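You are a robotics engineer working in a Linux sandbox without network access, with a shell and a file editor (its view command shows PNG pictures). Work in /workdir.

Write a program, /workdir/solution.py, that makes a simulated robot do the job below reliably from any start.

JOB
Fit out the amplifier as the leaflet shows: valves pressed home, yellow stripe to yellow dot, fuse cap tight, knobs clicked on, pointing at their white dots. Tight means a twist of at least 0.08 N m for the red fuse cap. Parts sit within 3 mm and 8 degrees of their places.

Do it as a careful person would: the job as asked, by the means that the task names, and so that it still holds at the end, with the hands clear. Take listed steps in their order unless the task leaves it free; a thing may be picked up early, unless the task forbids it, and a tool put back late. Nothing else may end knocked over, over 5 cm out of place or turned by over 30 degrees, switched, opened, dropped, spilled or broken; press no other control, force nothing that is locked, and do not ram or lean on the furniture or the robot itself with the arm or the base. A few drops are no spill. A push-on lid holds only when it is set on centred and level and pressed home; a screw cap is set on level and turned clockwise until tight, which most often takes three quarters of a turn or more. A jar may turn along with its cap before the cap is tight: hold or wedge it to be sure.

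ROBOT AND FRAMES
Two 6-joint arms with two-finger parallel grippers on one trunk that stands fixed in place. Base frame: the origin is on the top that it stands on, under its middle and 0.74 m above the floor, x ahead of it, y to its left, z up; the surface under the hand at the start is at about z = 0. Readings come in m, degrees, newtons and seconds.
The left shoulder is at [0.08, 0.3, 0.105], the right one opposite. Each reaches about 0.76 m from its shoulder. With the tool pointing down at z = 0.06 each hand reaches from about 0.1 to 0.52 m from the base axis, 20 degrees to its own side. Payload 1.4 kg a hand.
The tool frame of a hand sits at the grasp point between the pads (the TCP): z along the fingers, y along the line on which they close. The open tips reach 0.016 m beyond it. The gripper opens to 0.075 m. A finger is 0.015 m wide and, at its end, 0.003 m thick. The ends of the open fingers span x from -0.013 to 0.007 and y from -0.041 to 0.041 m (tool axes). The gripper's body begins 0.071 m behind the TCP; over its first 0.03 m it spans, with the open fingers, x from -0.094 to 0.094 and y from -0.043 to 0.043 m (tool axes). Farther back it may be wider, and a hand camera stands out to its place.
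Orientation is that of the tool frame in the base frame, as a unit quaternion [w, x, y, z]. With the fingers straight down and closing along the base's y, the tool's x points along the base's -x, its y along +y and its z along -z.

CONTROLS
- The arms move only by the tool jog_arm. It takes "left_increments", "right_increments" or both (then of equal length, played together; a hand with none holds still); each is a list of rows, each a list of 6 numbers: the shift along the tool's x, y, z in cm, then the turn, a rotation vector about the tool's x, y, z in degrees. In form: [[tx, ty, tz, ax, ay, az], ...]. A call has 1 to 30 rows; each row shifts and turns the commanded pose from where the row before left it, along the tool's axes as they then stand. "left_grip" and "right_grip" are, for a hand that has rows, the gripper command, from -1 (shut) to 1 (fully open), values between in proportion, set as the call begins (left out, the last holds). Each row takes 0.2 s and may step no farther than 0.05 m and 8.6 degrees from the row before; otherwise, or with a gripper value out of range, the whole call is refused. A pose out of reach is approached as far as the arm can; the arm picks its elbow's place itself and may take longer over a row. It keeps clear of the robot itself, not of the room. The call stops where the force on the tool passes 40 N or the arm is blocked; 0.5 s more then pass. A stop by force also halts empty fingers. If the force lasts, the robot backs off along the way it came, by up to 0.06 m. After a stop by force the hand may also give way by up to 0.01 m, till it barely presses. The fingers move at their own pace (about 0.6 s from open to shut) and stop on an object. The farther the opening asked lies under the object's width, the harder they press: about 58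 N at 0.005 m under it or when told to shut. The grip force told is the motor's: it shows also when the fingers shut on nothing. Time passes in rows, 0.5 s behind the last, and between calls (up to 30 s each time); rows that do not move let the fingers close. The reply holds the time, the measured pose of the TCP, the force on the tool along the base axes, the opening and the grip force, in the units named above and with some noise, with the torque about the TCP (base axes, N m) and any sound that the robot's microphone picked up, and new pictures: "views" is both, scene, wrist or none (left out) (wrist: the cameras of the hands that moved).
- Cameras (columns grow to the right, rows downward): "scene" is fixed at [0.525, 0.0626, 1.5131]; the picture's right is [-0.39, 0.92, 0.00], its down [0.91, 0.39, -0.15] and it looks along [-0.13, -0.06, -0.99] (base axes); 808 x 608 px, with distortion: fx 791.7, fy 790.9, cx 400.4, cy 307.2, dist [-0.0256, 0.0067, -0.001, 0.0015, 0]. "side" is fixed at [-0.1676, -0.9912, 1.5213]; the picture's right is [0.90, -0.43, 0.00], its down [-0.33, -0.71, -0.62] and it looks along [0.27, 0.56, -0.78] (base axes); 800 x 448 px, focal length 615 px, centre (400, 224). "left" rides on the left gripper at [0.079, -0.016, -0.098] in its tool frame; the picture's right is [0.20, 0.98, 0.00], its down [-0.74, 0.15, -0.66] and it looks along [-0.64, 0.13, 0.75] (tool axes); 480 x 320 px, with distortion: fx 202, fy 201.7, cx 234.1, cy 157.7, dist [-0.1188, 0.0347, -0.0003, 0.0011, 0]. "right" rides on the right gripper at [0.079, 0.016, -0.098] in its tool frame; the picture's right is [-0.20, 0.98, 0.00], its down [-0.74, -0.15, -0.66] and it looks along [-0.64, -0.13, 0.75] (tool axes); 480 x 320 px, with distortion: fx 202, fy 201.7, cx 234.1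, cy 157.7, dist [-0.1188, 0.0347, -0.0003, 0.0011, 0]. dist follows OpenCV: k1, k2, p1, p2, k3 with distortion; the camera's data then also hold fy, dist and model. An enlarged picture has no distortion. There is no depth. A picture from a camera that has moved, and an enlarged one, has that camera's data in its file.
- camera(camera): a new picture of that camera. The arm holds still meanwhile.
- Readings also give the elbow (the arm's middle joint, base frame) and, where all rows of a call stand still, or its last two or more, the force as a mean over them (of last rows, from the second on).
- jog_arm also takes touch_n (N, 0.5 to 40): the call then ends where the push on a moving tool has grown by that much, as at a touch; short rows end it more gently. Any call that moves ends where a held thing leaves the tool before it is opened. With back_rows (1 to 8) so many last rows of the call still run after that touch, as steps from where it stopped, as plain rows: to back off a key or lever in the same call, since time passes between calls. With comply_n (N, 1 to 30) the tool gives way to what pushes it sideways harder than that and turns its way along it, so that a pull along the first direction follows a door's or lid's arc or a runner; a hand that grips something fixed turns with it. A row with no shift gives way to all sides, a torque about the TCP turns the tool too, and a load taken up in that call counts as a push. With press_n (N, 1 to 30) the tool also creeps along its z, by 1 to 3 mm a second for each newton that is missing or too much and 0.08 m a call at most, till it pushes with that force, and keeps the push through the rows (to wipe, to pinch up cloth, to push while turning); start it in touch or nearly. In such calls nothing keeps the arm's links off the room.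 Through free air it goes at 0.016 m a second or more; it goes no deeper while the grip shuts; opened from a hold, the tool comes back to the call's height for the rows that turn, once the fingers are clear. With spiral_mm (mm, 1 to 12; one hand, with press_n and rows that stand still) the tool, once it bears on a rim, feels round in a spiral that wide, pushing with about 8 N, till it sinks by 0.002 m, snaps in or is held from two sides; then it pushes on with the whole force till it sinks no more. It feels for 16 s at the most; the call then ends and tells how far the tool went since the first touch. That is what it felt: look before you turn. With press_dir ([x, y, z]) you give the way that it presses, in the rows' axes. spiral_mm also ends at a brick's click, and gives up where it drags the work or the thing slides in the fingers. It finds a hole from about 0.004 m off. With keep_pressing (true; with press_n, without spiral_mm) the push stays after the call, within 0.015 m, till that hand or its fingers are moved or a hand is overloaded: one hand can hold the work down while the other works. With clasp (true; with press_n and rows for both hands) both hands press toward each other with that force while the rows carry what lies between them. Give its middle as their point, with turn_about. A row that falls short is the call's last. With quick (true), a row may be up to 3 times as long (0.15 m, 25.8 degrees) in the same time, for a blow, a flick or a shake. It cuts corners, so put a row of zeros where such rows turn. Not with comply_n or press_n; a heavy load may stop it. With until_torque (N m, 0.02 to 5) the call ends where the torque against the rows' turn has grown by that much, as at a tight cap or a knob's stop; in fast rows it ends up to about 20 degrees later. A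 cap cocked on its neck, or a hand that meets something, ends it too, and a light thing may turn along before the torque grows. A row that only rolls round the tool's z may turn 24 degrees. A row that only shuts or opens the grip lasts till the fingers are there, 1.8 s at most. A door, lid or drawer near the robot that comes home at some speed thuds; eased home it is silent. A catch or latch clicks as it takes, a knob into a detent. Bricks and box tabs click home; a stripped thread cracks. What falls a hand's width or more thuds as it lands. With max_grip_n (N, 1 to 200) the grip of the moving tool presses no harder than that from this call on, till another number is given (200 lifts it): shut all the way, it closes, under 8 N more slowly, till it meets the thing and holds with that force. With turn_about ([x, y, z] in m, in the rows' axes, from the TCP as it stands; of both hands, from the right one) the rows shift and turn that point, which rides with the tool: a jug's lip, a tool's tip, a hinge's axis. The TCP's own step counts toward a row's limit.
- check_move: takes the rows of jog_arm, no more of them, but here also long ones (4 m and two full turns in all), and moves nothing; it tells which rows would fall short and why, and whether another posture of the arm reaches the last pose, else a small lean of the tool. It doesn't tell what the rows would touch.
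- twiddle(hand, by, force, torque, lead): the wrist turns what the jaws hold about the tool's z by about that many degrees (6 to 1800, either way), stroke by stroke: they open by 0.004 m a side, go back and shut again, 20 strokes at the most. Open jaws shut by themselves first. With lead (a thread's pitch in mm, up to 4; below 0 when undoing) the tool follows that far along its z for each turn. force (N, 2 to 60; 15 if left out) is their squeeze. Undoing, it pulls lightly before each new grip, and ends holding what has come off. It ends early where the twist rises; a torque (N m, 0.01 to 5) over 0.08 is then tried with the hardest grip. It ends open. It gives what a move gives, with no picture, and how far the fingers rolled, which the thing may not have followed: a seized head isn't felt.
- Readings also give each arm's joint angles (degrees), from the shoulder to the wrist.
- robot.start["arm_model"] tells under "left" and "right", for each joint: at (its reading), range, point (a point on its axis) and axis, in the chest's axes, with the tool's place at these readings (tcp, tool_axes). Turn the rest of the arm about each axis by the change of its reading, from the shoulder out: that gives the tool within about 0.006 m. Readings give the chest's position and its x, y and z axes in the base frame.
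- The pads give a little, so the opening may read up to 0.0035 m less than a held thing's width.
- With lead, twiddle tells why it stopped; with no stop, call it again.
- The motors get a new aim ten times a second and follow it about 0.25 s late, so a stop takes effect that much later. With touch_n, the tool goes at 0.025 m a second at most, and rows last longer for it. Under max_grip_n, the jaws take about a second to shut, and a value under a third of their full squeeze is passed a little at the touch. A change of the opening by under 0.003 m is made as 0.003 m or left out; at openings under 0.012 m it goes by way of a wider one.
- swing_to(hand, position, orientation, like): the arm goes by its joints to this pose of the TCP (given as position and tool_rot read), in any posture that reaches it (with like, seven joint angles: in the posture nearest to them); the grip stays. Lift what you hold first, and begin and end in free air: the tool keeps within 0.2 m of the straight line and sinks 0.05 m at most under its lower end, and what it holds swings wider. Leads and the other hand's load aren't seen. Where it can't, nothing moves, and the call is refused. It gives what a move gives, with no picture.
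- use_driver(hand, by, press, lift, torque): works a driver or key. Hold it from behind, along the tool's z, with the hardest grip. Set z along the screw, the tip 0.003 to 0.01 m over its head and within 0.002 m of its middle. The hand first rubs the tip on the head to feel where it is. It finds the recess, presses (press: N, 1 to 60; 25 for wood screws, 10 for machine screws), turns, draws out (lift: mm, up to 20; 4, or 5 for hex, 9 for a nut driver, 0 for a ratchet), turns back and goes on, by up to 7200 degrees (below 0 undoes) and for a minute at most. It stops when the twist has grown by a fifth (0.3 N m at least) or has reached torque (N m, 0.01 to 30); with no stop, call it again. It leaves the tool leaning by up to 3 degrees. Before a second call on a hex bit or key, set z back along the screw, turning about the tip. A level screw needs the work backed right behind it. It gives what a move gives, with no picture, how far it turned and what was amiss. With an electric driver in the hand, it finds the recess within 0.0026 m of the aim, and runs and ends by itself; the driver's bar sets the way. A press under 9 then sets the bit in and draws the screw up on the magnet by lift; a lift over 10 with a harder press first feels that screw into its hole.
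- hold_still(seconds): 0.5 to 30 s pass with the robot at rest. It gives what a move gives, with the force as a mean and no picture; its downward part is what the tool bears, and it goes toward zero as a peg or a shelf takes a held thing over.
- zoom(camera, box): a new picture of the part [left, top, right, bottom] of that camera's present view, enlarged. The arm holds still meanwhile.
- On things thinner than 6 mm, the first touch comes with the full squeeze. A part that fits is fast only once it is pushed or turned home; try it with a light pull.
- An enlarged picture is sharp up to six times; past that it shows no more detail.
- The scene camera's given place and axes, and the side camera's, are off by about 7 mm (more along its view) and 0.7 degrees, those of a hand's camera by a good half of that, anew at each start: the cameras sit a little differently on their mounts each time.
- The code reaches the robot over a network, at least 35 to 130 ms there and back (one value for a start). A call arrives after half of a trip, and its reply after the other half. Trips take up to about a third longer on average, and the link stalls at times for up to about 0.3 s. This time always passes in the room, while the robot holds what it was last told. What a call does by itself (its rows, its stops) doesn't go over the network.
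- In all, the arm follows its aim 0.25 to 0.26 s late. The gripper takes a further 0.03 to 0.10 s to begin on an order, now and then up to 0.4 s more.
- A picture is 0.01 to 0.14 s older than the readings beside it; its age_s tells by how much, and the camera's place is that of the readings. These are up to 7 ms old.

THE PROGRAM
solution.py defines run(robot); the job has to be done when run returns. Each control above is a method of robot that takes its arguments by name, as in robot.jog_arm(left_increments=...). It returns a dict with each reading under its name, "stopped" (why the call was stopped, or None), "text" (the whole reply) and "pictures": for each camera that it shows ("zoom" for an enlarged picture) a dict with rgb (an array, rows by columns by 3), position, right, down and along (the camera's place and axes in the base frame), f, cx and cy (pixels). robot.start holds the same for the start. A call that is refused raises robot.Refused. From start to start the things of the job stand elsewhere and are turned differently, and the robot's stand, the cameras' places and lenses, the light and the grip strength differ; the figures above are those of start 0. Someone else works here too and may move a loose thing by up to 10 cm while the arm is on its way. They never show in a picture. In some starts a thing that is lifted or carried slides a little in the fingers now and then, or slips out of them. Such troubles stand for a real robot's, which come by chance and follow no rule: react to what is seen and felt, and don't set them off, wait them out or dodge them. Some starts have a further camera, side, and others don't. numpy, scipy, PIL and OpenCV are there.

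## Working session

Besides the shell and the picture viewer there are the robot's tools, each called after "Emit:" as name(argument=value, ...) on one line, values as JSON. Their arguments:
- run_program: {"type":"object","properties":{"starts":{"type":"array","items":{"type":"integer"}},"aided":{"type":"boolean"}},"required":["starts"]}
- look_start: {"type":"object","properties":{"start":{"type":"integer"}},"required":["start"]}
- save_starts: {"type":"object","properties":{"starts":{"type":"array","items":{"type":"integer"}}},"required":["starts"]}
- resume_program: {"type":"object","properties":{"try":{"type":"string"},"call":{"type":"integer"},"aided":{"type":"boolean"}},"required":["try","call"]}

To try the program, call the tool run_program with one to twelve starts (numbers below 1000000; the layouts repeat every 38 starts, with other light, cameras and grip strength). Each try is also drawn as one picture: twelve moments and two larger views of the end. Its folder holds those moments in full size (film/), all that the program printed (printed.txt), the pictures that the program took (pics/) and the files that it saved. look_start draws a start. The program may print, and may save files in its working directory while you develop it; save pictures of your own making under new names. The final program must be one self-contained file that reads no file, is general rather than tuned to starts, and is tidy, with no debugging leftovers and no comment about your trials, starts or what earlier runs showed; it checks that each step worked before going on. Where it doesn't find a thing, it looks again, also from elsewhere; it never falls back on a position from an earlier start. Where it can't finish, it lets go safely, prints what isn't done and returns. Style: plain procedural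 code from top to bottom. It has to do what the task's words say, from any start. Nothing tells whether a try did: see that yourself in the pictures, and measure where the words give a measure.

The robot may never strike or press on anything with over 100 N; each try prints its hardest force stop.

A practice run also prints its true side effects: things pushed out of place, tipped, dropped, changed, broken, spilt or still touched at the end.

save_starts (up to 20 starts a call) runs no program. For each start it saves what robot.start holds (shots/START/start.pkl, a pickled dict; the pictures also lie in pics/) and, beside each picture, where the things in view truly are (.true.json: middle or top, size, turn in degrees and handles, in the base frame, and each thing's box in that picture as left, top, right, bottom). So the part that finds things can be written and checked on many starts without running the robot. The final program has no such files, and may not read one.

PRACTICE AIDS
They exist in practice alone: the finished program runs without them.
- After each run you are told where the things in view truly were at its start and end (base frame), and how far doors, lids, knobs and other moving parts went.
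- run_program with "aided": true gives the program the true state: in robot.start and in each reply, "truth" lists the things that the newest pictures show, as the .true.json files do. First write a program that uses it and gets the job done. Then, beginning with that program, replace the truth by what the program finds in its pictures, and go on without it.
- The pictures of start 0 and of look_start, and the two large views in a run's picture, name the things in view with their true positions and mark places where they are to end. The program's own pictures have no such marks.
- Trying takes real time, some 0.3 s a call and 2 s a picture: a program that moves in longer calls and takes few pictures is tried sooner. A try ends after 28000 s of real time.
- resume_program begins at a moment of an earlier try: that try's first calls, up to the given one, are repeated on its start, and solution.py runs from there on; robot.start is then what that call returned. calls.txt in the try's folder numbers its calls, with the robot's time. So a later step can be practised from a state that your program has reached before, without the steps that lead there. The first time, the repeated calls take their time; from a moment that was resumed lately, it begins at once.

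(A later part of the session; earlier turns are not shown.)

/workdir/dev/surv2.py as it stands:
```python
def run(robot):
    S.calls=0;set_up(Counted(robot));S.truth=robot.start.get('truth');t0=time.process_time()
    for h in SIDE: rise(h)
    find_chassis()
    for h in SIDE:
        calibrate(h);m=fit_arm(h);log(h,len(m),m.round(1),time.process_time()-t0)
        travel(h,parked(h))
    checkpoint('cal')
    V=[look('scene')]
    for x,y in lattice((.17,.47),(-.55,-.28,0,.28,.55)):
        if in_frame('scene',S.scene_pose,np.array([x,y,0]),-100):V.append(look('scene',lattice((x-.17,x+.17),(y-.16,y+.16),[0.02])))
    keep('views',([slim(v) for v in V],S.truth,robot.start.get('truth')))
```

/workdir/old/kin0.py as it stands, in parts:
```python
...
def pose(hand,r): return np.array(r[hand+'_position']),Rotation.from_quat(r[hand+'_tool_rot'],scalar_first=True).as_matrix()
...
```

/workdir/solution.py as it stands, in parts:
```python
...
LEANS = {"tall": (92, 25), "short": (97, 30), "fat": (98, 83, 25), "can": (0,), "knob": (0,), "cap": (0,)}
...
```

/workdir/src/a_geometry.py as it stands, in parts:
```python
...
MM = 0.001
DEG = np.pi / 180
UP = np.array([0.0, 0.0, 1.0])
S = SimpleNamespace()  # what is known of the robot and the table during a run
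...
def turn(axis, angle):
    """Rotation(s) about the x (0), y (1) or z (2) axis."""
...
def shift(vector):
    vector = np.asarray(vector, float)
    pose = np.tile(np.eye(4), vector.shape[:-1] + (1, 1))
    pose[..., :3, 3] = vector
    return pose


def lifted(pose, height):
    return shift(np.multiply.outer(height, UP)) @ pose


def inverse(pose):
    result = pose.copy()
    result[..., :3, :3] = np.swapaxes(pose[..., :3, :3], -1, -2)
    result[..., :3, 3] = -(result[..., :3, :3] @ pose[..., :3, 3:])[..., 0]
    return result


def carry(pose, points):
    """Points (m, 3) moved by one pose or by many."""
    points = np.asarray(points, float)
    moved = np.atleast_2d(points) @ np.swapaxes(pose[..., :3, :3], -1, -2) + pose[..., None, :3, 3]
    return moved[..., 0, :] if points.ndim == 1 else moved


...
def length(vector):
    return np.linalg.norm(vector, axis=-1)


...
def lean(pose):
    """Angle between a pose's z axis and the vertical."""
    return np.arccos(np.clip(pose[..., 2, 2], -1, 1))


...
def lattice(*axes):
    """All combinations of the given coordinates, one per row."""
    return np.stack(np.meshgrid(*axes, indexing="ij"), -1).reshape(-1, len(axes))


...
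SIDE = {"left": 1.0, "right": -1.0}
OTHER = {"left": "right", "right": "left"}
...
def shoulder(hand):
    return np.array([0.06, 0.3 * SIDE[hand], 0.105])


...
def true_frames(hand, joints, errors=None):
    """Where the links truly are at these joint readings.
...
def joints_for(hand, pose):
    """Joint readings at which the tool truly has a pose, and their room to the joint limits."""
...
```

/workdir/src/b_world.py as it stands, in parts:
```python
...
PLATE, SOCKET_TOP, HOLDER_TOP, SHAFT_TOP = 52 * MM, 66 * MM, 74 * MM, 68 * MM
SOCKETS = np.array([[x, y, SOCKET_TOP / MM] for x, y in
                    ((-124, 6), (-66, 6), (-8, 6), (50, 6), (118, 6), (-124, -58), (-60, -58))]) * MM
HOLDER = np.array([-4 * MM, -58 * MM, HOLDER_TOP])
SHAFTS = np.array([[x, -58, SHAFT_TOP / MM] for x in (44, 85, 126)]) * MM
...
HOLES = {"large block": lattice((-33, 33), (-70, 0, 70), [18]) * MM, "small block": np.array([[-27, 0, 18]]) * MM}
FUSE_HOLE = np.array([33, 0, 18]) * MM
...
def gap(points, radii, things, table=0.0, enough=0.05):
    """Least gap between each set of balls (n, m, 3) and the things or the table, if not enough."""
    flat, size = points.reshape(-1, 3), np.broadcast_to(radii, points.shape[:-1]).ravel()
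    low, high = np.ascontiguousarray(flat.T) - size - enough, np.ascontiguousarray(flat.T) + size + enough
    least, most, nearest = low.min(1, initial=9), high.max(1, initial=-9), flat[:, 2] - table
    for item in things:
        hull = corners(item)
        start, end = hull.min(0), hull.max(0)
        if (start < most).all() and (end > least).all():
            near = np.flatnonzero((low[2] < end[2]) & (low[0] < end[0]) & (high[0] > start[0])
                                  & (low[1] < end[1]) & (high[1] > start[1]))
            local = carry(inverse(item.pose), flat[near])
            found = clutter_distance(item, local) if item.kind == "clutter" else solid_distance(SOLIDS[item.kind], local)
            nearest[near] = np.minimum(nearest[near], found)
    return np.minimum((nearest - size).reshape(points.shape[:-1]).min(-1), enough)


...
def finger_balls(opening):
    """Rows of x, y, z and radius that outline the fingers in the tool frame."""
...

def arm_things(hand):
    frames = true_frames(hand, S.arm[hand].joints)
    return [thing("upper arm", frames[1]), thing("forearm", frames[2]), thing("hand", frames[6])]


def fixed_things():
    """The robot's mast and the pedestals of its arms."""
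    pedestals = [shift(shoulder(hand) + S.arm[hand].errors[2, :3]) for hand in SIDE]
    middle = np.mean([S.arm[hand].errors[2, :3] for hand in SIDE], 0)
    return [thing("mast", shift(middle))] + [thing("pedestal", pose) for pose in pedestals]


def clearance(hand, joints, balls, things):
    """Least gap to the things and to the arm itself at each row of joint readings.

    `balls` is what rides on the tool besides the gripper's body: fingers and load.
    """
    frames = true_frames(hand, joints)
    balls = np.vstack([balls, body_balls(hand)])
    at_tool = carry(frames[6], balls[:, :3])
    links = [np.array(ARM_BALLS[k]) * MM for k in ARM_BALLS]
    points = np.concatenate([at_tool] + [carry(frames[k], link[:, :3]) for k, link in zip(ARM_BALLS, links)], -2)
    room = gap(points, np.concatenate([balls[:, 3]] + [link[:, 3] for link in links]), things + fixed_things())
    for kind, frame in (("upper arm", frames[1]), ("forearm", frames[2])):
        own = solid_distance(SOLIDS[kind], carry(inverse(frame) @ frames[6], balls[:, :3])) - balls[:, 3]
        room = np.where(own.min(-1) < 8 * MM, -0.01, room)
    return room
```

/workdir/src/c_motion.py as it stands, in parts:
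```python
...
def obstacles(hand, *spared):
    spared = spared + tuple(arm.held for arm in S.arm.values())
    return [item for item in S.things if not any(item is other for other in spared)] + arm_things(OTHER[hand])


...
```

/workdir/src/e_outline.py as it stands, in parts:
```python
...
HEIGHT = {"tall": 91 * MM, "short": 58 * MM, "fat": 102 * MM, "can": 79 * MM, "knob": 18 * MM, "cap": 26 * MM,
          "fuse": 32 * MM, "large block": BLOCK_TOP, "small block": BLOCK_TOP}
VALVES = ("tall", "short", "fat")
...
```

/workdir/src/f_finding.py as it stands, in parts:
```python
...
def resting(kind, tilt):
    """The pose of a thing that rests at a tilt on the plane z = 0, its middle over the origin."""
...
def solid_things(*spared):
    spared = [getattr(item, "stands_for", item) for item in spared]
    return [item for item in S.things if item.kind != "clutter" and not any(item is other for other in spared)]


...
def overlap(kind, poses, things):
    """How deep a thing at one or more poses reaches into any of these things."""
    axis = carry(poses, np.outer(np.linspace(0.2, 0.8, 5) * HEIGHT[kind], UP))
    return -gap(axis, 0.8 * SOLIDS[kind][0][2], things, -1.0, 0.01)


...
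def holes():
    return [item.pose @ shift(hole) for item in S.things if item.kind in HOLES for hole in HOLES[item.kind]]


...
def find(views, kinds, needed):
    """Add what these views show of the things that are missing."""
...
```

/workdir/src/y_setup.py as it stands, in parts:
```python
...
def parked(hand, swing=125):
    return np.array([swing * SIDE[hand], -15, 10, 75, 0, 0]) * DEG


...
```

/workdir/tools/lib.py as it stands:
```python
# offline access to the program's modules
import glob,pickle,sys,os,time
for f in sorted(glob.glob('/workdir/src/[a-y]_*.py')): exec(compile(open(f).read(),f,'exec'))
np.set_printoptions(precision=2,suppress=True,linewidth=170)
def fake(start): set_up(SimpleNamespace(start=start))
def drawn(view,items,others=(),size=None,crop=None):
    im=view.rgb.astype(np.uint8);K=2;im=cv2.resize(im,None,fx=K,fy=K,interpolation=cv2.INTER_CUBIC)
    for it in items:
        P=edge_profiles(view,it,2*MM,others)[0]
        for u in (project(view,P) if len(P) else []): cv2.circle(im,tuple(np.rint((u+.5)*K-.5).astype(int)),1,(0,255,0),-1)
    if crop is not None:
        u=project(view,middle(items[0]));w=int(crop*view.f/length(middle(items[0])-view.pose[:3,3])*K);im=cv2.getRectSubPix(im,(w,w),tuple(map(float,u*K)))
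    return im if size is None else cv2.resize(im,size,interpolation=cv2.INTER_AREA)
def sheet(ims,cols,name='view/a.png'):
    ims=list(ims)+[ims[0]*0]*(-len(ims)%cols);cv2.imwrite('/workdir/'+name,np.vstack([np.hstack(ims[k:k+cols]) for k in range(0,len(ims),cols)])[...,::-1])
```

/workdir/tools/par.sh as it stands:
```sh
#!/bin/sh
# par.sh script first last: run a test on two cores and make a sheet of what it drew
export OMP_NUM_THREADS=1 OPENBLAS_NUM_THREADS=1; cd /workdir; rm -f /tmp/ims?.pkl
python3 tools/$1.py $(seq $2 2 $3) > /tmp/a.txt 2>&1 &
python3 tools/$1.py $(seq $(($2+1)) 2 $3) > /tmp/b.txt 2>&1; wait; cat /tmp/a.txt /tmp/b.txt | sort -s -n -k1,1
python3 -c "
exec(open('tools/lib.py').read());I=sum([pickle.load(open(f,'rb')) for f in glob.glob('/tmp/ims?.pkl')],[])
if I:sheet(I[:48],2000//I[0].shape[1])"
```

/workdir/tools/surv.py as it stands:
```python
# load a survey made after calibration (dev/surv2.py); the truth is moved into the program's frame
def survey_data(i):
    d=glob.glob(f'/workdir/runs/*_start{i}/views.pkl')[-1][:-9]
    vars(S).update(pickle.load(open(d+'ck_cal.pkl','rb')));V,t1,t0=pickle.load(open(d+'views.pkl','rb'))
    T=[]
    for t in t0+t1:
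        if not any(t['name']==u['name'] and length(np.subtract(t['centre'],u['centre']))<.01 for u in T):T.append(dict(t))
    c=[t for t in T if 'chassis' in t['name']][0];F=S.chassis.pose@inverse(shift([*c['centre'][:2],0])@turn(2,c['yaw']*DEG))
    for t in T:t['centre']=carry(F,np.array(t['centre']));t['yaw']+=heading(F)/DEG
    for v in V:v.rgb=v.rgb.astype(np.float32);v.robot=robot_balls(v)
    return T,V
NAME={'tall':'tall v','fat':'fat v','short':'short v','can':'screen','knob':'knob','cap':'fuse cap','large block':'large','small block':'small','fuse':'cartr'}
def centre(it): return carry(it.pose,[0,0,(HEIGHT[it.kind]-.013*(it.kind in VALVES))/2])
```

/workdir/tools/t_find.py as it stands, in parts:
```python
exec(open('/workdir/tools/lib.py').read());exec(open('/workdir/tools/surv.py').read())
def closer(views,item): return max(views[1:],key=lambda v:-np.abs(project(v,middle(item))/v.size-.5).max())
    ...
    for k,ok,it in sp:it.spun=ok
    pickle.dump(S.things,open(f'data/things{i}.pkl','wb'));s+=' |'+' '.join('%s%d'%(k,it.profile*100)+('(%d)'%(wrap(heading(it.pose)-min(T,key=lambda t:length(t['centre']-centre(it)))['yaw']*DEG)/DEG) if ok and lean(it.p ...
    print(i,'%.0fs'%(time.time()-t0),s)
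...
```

View /workdir/view/a.png

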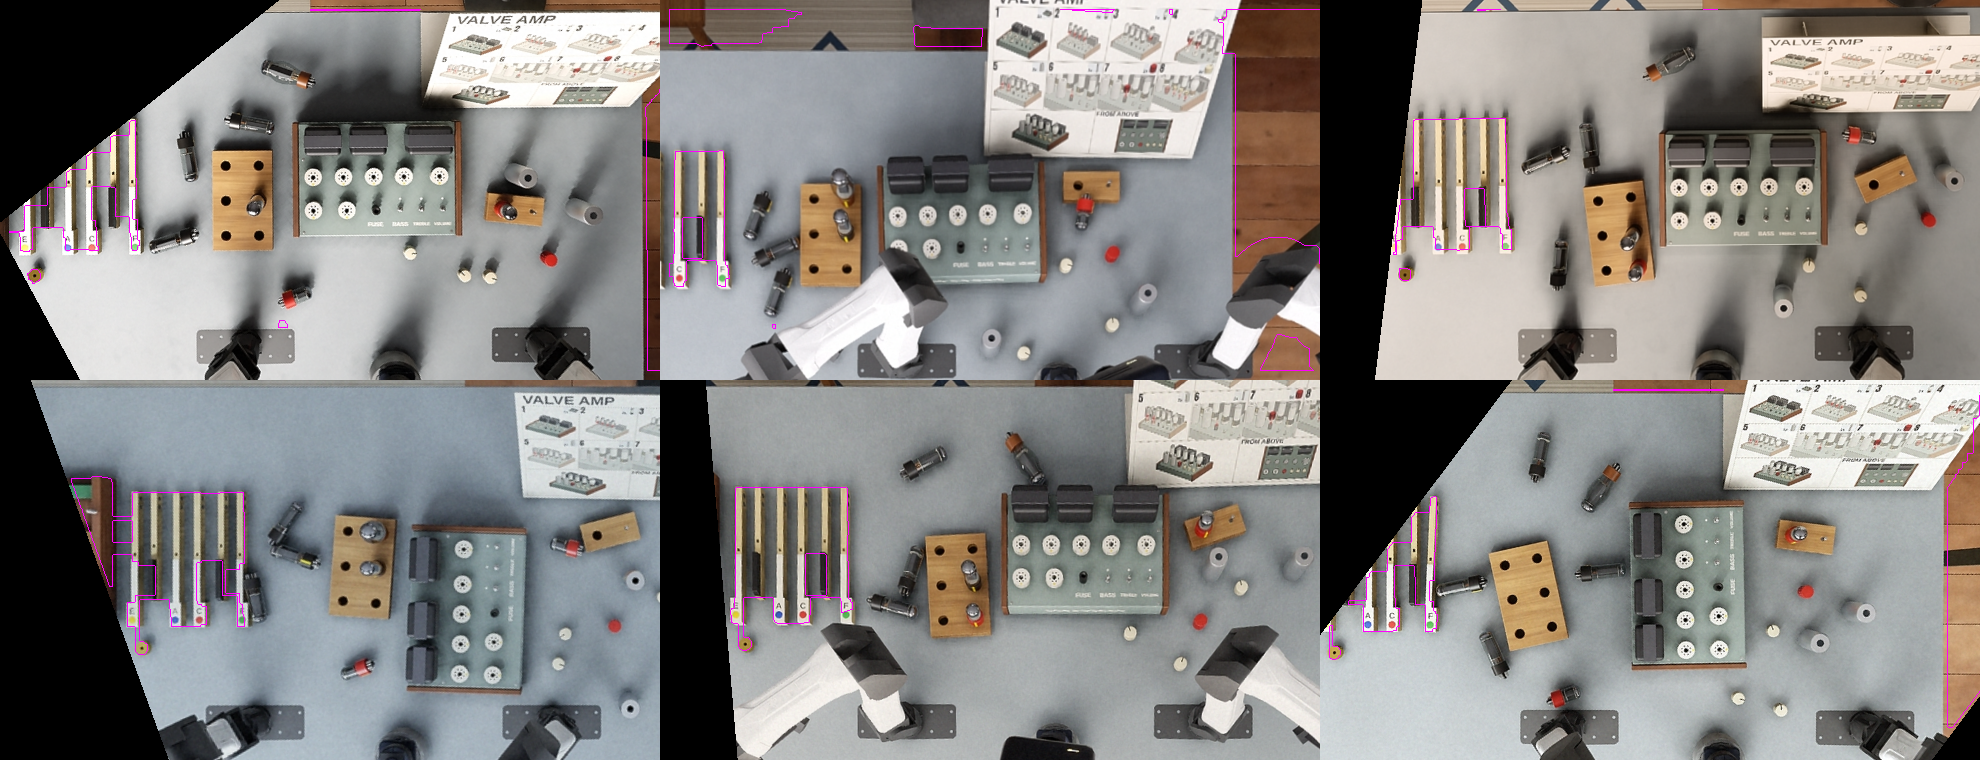

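```bash
cd /workdir && export OMP_NUM_THREADS=1 OPENBLAS_NUM_THREADS=1
cat > src/g_planning.py <<'E'


# ---------------------------------------------------------------- choosing grips and places

# For each part: heights at which it may be gripped, how far toward the fingertips, its width (all mm), the force.
GRIPS = {"tall": ((38, 52, 66), 7, 28.6, 50), "short": ((38,), 7, 26.8, 50), "fat": ((58,), 5, 43.4, 50),
         "can": ((52, 67), 7, 39, 11), "fuse": ((28,), 11, 6, 18), "cap": ((19,), 9, 26, 25), "knob": ((12,), 9, 24, 50)}
STEPS = 36
SPINS = np.arange(STEPS) * 2 * np.pi / STEPS
TILTS = np.array([0, 10, 20, 32, 45, 56, 67, 78, 90, 105]) * DEG
MARKED = VALVES + ("knob",)  # parts whose spin matters
FINGERTIP = 17.5 * MM * UP
# How far above its seat a part first touches the chassis, and where else it may catch on the way down.
LEDGES = {"tall": (13,), "short": (13,), "fat": (13,), "can": (72, 35, 14), "fuse": (18,), "cap": (7,), "knob": (12,)}


def width_of(kind):
    return GRIPS[kind][2] * MM


def grips_for(kind):
    """Tool poses in a part's frame, by azimuth and then by tilt and height."""
    heights, depth, _, _ = GRIPS[kind]
    azimuth, tilt, height = lattice(SPINS, np.r_[TILTS, -TILTS[1:]], np.array(heights) * MM).T
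    grips = turn(2, azimuth) @ shift(np.outer(height, UP)) @ turn(1, np.pi + tilt) @ shift(-depth * MM * UP)
    return grips.reshape(STEPS, -1, 4, 4)


def backed_off(hand, kind, poses, grips):
    """Tool poses from which open fingers slide straight onto a part; pitched outward where the wrist needs it."""
    down, across = np.maximum(-grips[..., 2, 2], 1e-3), np.maximum(length(grips[..., :2, 2]), 1e-3)
    over_top = (HEIGHT[kind] + 10 * MM + 6 * MM * across - carry(grips, FINGERTIP)[..., 2]) / down
    distance = np.minimum(over_top, (width_of(kind) / 2 + 12 * MM) / across + 10 * MM)
    plain = poses @ grips @ shift(np.multiply.outer(-distance, UP))
    tip = carry(plain, FINGERTIP)
    pivot = shift(tip) @ turn(2, np.arctan2(*(tip - shoulder(hand)).T[1::-1]).T)
    pitched = pivot @ turn(1, -12 * DEG) @ inverse(pivot) @ plain
    return np.where((joints_for(hand, plain)[1] > 5 * DEG)[..., None, None], plain, pitched)


def grip_costs(hand, item, poses, grips, rise, play):
    """How awkward it is to take or leave a part at poses with grips; infinite where it cannot be done.

    The part has to `rise` straight up, and the open fingers leave it `play` on each side.
    """
    tools, backed = poses @ grips, backed_off(hand, item.kind, poses, grips)
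    joints, room = joints_for(hand, np.stack([tools, backed, lifted(tools, rise)]))
    room = np.minimum(room, 82 * DEG - np.abs(joints[..., 4])).min(0)
    able = (room > 2.5 * DEG) & (np.ptp(joints, axis=0).max(-1) < 50 * DEG) & (tools[..., 2, 2] < 0.3)
    balls = finger_balls(width_of(item.kind) + 2 * play)
    things = [other for other in S.things if other is not item] + arm_things(OTHER[hand], parked(OTHER[hand]))
    free = np.full(room.shape, np.inf)
    for along in (0.0, 1.0, 0.5):
        rows = joints[0][able] + along * (joints[1][able] - joints[0][able])
        free[able] = np.minimum(free[able], clearance(hand, rows, balls, things, 0.012) - 3 * MM * along)
        able &= free > 1 * MM
    costs = np.maximum(1.5 - room / (7 * DEG), 0) ** 2 + np.maximum(1.6 - free / (5 * MM), 0) ** 2
    for failed in S.shunned:
        apart = length((tools - failed)[..., :3, 3]) / 0.02 + length((tools - failed)[..., :3, 2]) / 0.4
        costs = costs + 4 * np.exp(-apart ** 2)
    return np.where(able, costs, np.inf)


def leaving_costs(hand, item, sites, grips):
    """Costs, by site, spin and grip, of setting a part down; the first site is its seat in the amplifier."""
    tilt = np.arccos(np.clip(-grips[..., 2, 2], -1, 1))
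    costs = []
    for number, site in enumerate(sites):
        poses = site @ turn(2, SPINS) if grips.ndim == 2 else site
        rise = (7 + LEDGES[item.kind][0]) * MM if number == 0 else 0.02
        costs.append(grip_costs(hand, item, poses, grips, rise, 4 * MM) + (tilt / (90 * DEG if number else 30 * DEG)) ** 2)
    return np.array(costs)


def table_spots(item, count):
    """Free places on the table, spread out, the nearest to the amplifier first."""
    spots = lattice(np.arange(0.16, 0.5, 0.02), np.arange(-0.5, 0.5, 0.02), [0])
    room = gap(spots[:, None] + 0.02 * UP, 0.0, [other for other in S.things if other is not item] + fixed_things(), -1.0, 0.1)
    spots = spots[room > 0.035 + HEIGHT[item.kind] / 2]
    merit, chosen = -length(spots - S.chassis.pose[:3, 3]) - np.abs(spots[:, 1]), []
    while len(chosen) < count and np.isfinite(merit).any():
        chosen.append(spots[merit.argmax()])
        merit[length(spots - chosen[-1]) < 0.05] = -np.inf
    return chosen


def resting_sites(item, wide):
    """Poses in which a part may be set down on its way; a `wide` choice includes lying on the table."""
    others = [other for other in solid_things(item) if other.kind not in HOLES]
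    if item.kind in VALVES:
        sites = [hole for hole in holes() if overlap("can", hole, others) < 0]
        lying = resting(item.kind, LEANS[item.kind][0] * DEG)
        return sites + [shift(spot) @ turn(2, angle) @ lying for spot in table_spots(item, 6 * wide) for angle in SPINS[::6]]
    if item.kind == "fuse":
        return [block.pose @ shift(FUSE_HOLE - 14 * MM * UP) for block in S.things if block.kind == "small block"]
    return [shift(spot) for spot in table_spots(item, 16 if wide else 5)]


def plan(item, seat, wide=False):
    """The cheapest way to get a part to its seat, setting it down and gripping it anew where needed.

    Returns its cost, the first grip, and the cost that remains from each site and spin.
    """
    sites, grips = [seat] + resting_sites(item, wide), grips_for(item.kind)
    costs = np.stack([leaving_costs(hand, item, sites, grips) for hand in SIDE], 1).astype(np.float32)
    spun = np.stack([np.roll(costs, -k, 2) for k in range(STEPS)], 1)  # site, spin, hand, azimuth, tilt
    remaining = np.full((len(sites), STEPS), np.inf, np.float32)
    remaining[0, :1 if item.kind in MARKED else STEPS] = 0
    for _ in range(4):
        holding = (spun + remaining[..., None, None, None]).min((0, 1))
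        remaining[1:] = 3 + (spun[1:] + holding).min((2, 3, 4))
    if item.kind in MARKED and not item.spun:
        remaining = np.minimum(remaining, 40).mean(1, keepdims=True) + np.zeros(STEPS)
        remaining[0] = np.inf
    holding = (spun + remaining[..., None, None, None]).min((0, 1))
    plays = (7 * MM, 3.5 * MM)
    total = np.array([[grip_costs(hand, item, item.pose, grips, 0.022, play) + (play < 5 * MM) for hand in SIDE]
                      for play in plays]) + holding
    play, hand, azimuth, tilt = np.unravel_index(total.argmin(), total.shape)
    return SimpleNamespace(cost=total.min(), item=item, hand=list(SIDE)[hand], grip=grips[azimuth, tilt],
                           play=plays[play], sites=sites, remaining=remaining)


def choose_place(route):
    """The best pose in which to leave the part as it is now held, and whether that is its seat."""
    grip = inverse(S.arm[route.hand].hold)
    total = leaving_costs(route.hand, route.item, route.sites, grip) + route.remaining
    site, spin = np.unravel_index(total.argmin(), total.shape)
    return (route.sites[site] @ turn(2, SPINS[spin]), site == 0) if np.isfinite(total.min()) else (None, False)


def seats():
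    """The parts' kinds and seats in the order of the leaflet's steps."""
    valves = zip(["tall"] * 4 + ["fat"] + ["short"] * 2, shift(SOCKETS) @ turn(2, -np.pi / 2))
    cans = [("can", shift([x, y, PLATE])) for x, y, _ in SOCKETS[5:]]
    fuse = [("fuse", shift(HOLDER - 18 * MM * UP)), ("cap", shift(HOLDER - 7 * MM * UP))]
    knobs = [("knob", shift(shaft - 12 * MM * UP) @ turn(2, np.pi / 2)) for shaft in SHAFTS]
    return list(valves) + cans + fuse + knobs
E
python3 - <<'E'
s=open('src/b_world.py').read()
s=s.replace('''def arm_things(hand):
    frames = true_frames(hand, S.arm[hand].joints)
''','''def arm_things(hand, joints):
    frames = true_frames(hand, joints)
''').replace('def clearance(hand, joints, balls, things):','def clearance(hand, joints, balls, things, enough=0.05):')
s=s.replace('''    room = gap(points, np.concatenate([balls[:, 3]] + [link[:, 3] for link in links]), things + fixed_things())
''','''    radii = np.concatenate([balls[:, 3]] + [link[:, 3] for link in links])
    room = gap(points, radii, things + fixed_things(), 0.0, enough)
''')
s=s.replace('''    return np.minimum((nearest - size).reshape(points.shape[:-1]).min(-1), enough)''','''    return (nearest - size).reshape(points.shape[:-1]).min(-1, initial=enough)''')
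open('src/b_world.py','w').write(s)
s=open('src/c_motion.py').read()
s=s.replace('''    return [item for item in S.things if not any(item is other for other in spared)] + arm_things(OTHER[hand])''','''    things = [item for item in S.things if not any(item is other for other in spared)]
    return things + arm_things(OTHER[hand], S.arm[OTHER[hand]].joints)''')
open('src/c_motion.py','w').write(s)
E
cat > tools/t_plan.py <<'E'
exec(open('/workdir/tools/lib.py').read());exec(open('/workdir/tools/surv.py').read())
for i in map(int,sys.argv[1:]):
    T,z=survey_data(i);S.things=pickle.load(open(f'data/things{i}.pkl','rb'));S.chassis=S.things[0];S.shunned=[];t0=time.time();s=''
    S.things=[it for it in S.things if it.kind not in NAME or it.kind in HOLES or min(length(centre(it)-t['centre']) for t in T)<.02]
    for it in S.things:it.home=False;it.spun=getattr(it,'spun',False) or lean(it.pose)<.1
    for kind,seat in seats():
        seat=S.chassis.pose@seat;s+=' '+kind[:2]
        for leg in range(5):
            C=[it for it in S.things if it.kind==kind and not it.home]
            if not C:s+='?';break
            r=min((plan(it,seat) for it in C),key=lambda r:r.cost)
            if r.cost>30:r=min((plan(it,seat,True) for it in C),key=lambda r:r.cost);s+='W'
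            if not np.isfinite(r.cost):
                src=[np.isfinite([grip_costs(h,it,it.pose,grips_for(kind),.022,3.5*MM) for h in SIDE]).sum() for it in C]
                s+='!!(src%s goal%d at%s)'%(src,np.isfinite([leaving_costs(h,C[0],[seat],grips_for(kind)) for h in SIDE]).sum(),np.round(C[0].pose[:2,3],2));C[0].pose=seat;C[0].home=True;break
            S.arm[r.hand].hold=inverse(r.grip);p,done=choose_place(r);it=r.item
            s+='%s%.0f/%d'%(r.hand[0].upper(),r.cost,np.arccos(-r.grip[2,2])/DEG+.5)+('t' if r.play<.005 else '');it.pose=p
            if done:it.home=True;break
            if not it.spun and lean(p)<.1:it.spun=True;it.pose=p@turn(2,S.random.uniform(0,7))
    print(i,'%.0fs'%(time.time()-t0),s.replace('np.int64',''))
E
tools/par.sh t_plan 38 49
```

```text
38 38s  taL3/10L0/10 taL4/56L0/10 taWL9/90L4/45L0/10 taWL10/105L4/45L0/20 faW!!(src[(0)] goal100 at[0.6  0.18]) shL3/45 shWR11/56L5/56L0/0 caR2/45 caR1/32 fuR2/20 caR0/20 knR2/10 knR2/0 knR4/10
39 23s  taL0/0 taL4/45L0/0 taL5/56L0/0 taWL9/90L4/45L0/0 faL0/10 shL4/56L0/0 sh? caL0/20 caL0/20 fuL2/10 caL0/0 knL1/0 knR3/20 knR3/0
40 21s  taL0/0 taL0/10 taL4/56L0/10 taWL10/78L4/56R0/10 faW!!(src[(0)] goal153 at[0.5  0.16]) shL0/0 shW!!(src[(1)] goal205 at[ 0.42 -0.28]) caR1/32 caR1/20 fuR1/0 caR0/10 knL1/0 knR1/0 knR2/0
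41 25s  taL0/0 taL4/45L0/0 taL4/56L0/0 taL4/56L0/0 faWL9/90L4/56L0/20 shL0/0 shWR11/90L5/56L0/0 caR0/20 caR1/20 fuR1/0 caR0/0 knR1/0 knR1/0 knR3/20
42 22s  taL0/10 taL0/10 taL4/56L0/10 taL4/45L0/10 faWL9/105L4/67L0/10 shR6/56L0/10 shWL13/78tL5/56L0/0 caL1/20 caL2/45 fuR3/32 caL1/32 knL1/0 knL3/20 knR3/10
43 27s  taL0/0 taL5/67L0/0 taWL9/90L4/45L0/0 taWL10/90L4/45L0/10 faL0/10 shL0/0 shW!!(src[(0)] goal144 at[ 0.42 -0.15]) caL0/20 caL1/32 fuR2/20 caL0/0 knL1/0 knL1/0 knR4/10t
44 28s  taL0/10 taL5/56L0/10 taL5/67R0/20 taWL10/105R4/45R0/10 faW!!(src[(0)] goal122 at[0.61 0.14]) shL0/0 shWR11/90L5/56L0/10 caL0/20 caR0/20 fuR1/0 caR0/10 knR2/0 knR2/0 knR4/20
45 30s  taL0/10 taL5/45tR0/10 taL6/56L0/20 taWL9/90R4/45R1/0 faL3/0R0/20 shWL11/90L6/56R0/20 shWR11/90L5/56R0/20 caR1/32 caR1/20 fuR1/0 caR0/0 knR1/0 knR1/0 knR2/10
46 30s  taL0/10 taL6/67L1/20 taWL10/90L5/56L1/20 taWL11/105L6/45L1/32 faW!!(src[(0)] goal112 at[0.64 0.1 ]) shL0/0 shR0/10 caR1/32 caR1/20 fuR1/0 caR0/10 knR2/0 knR1/0 knR2/10
47 31s  taL3/10L0/10 taL5/56L0/10 taL6/67L1/10 taWL10/90L5/56L0/20 faWL9/105L5/56L1/32 shR3/45L0/0 shW!!(src[(0)] goal174 at[0.23 0.33]) caL0/20 caR1/32 fuR2/10 caR0/20 knL2/0 knR2/0 knR2/0
48 40s  taL5/56L0/0 taWL9/90L4/45L0/0 taWL9/90L4/45L0/0 taW!!(src[(0)] goal314 at[0.57 0.37]) faL4/45L0/20 shR0/10 shW!!(src[(0)] goal200 at[0.12 0.33]) caL0/20 caR0/20 fuR1/10 caR0/10 knR2/0 knL2/10 knR3/20
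49 25s  taL0/10 taL5/67L0/10 taL8/67tL0/20 taWL11/90L5/56L1/32 faWL12/90L7/56L2/45 shL0/10 shWR12/105L5/56L0/20 caL0/20 caR1/32 fuR3/32 caR1/32 knL4/32 knR5/45 knL5/45
```

```bash
cd /workdir && ls && wc -l src/*.py dev/*.py tools/*
```

```text
__pycache__
data
dev
old
pics
runs
shots
solution.py
src
start0
tools
view
   196 src/a_geometry.py
   165 src/b_world.py
   189 src/c_motion.py
   268 src/d_cameras.py
   203 src/e_outline.py
   292 src/f_finding.py
   138 src/g_planning.py
    47 src/y_setup.py
    13 dev/cal.py
    53 dev/cap1.py
    20 dev/close.py
    67 dev/harness.py
    22 dev/ins1.py
    17 dev/ins2.py
    15 dev/ins3.py
    58 dev/ins4.py
    53 dev/ins5.py
    35 dev/prims.py
    12 dev/surv2.py
    18 dev/track.py
    88 tools/ba1.py
     6 tools/build.sh
    32 tools/cal1.py
    30 tools/cal2.py
    28 tools/cal3.py
    17 tools/crops.py
    23 tools/dims.py
     8 tools/dry.py
    22 tools/k0.py
    37 tools/lay.py
    16 tools/leaf.py
    20 tools/leaf2.py
    15 tools/lib.py
    23 tools/mock.py
     8 tools/par.sh
    12 tools/summ.py
    13 tools/surv.py
    11 tools/t_cal_paths.py
    18 tools/t_cand.py
    11 tools/t_chassis.py
     7 tools/t_clut.py
    24 tools/t_dims.py
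    10 tools/t_dome.py
    20 tools/t_find.py
    16 tools/t_guess.py
     9 tools/t_park.py
    20 tools/t_plan.py
    22 tools/t_score.py
    14 tools/t_why.py
    13 tools/v1.py
    16 tools/v2.py
    17 tools/v3.py
  2507 total
```

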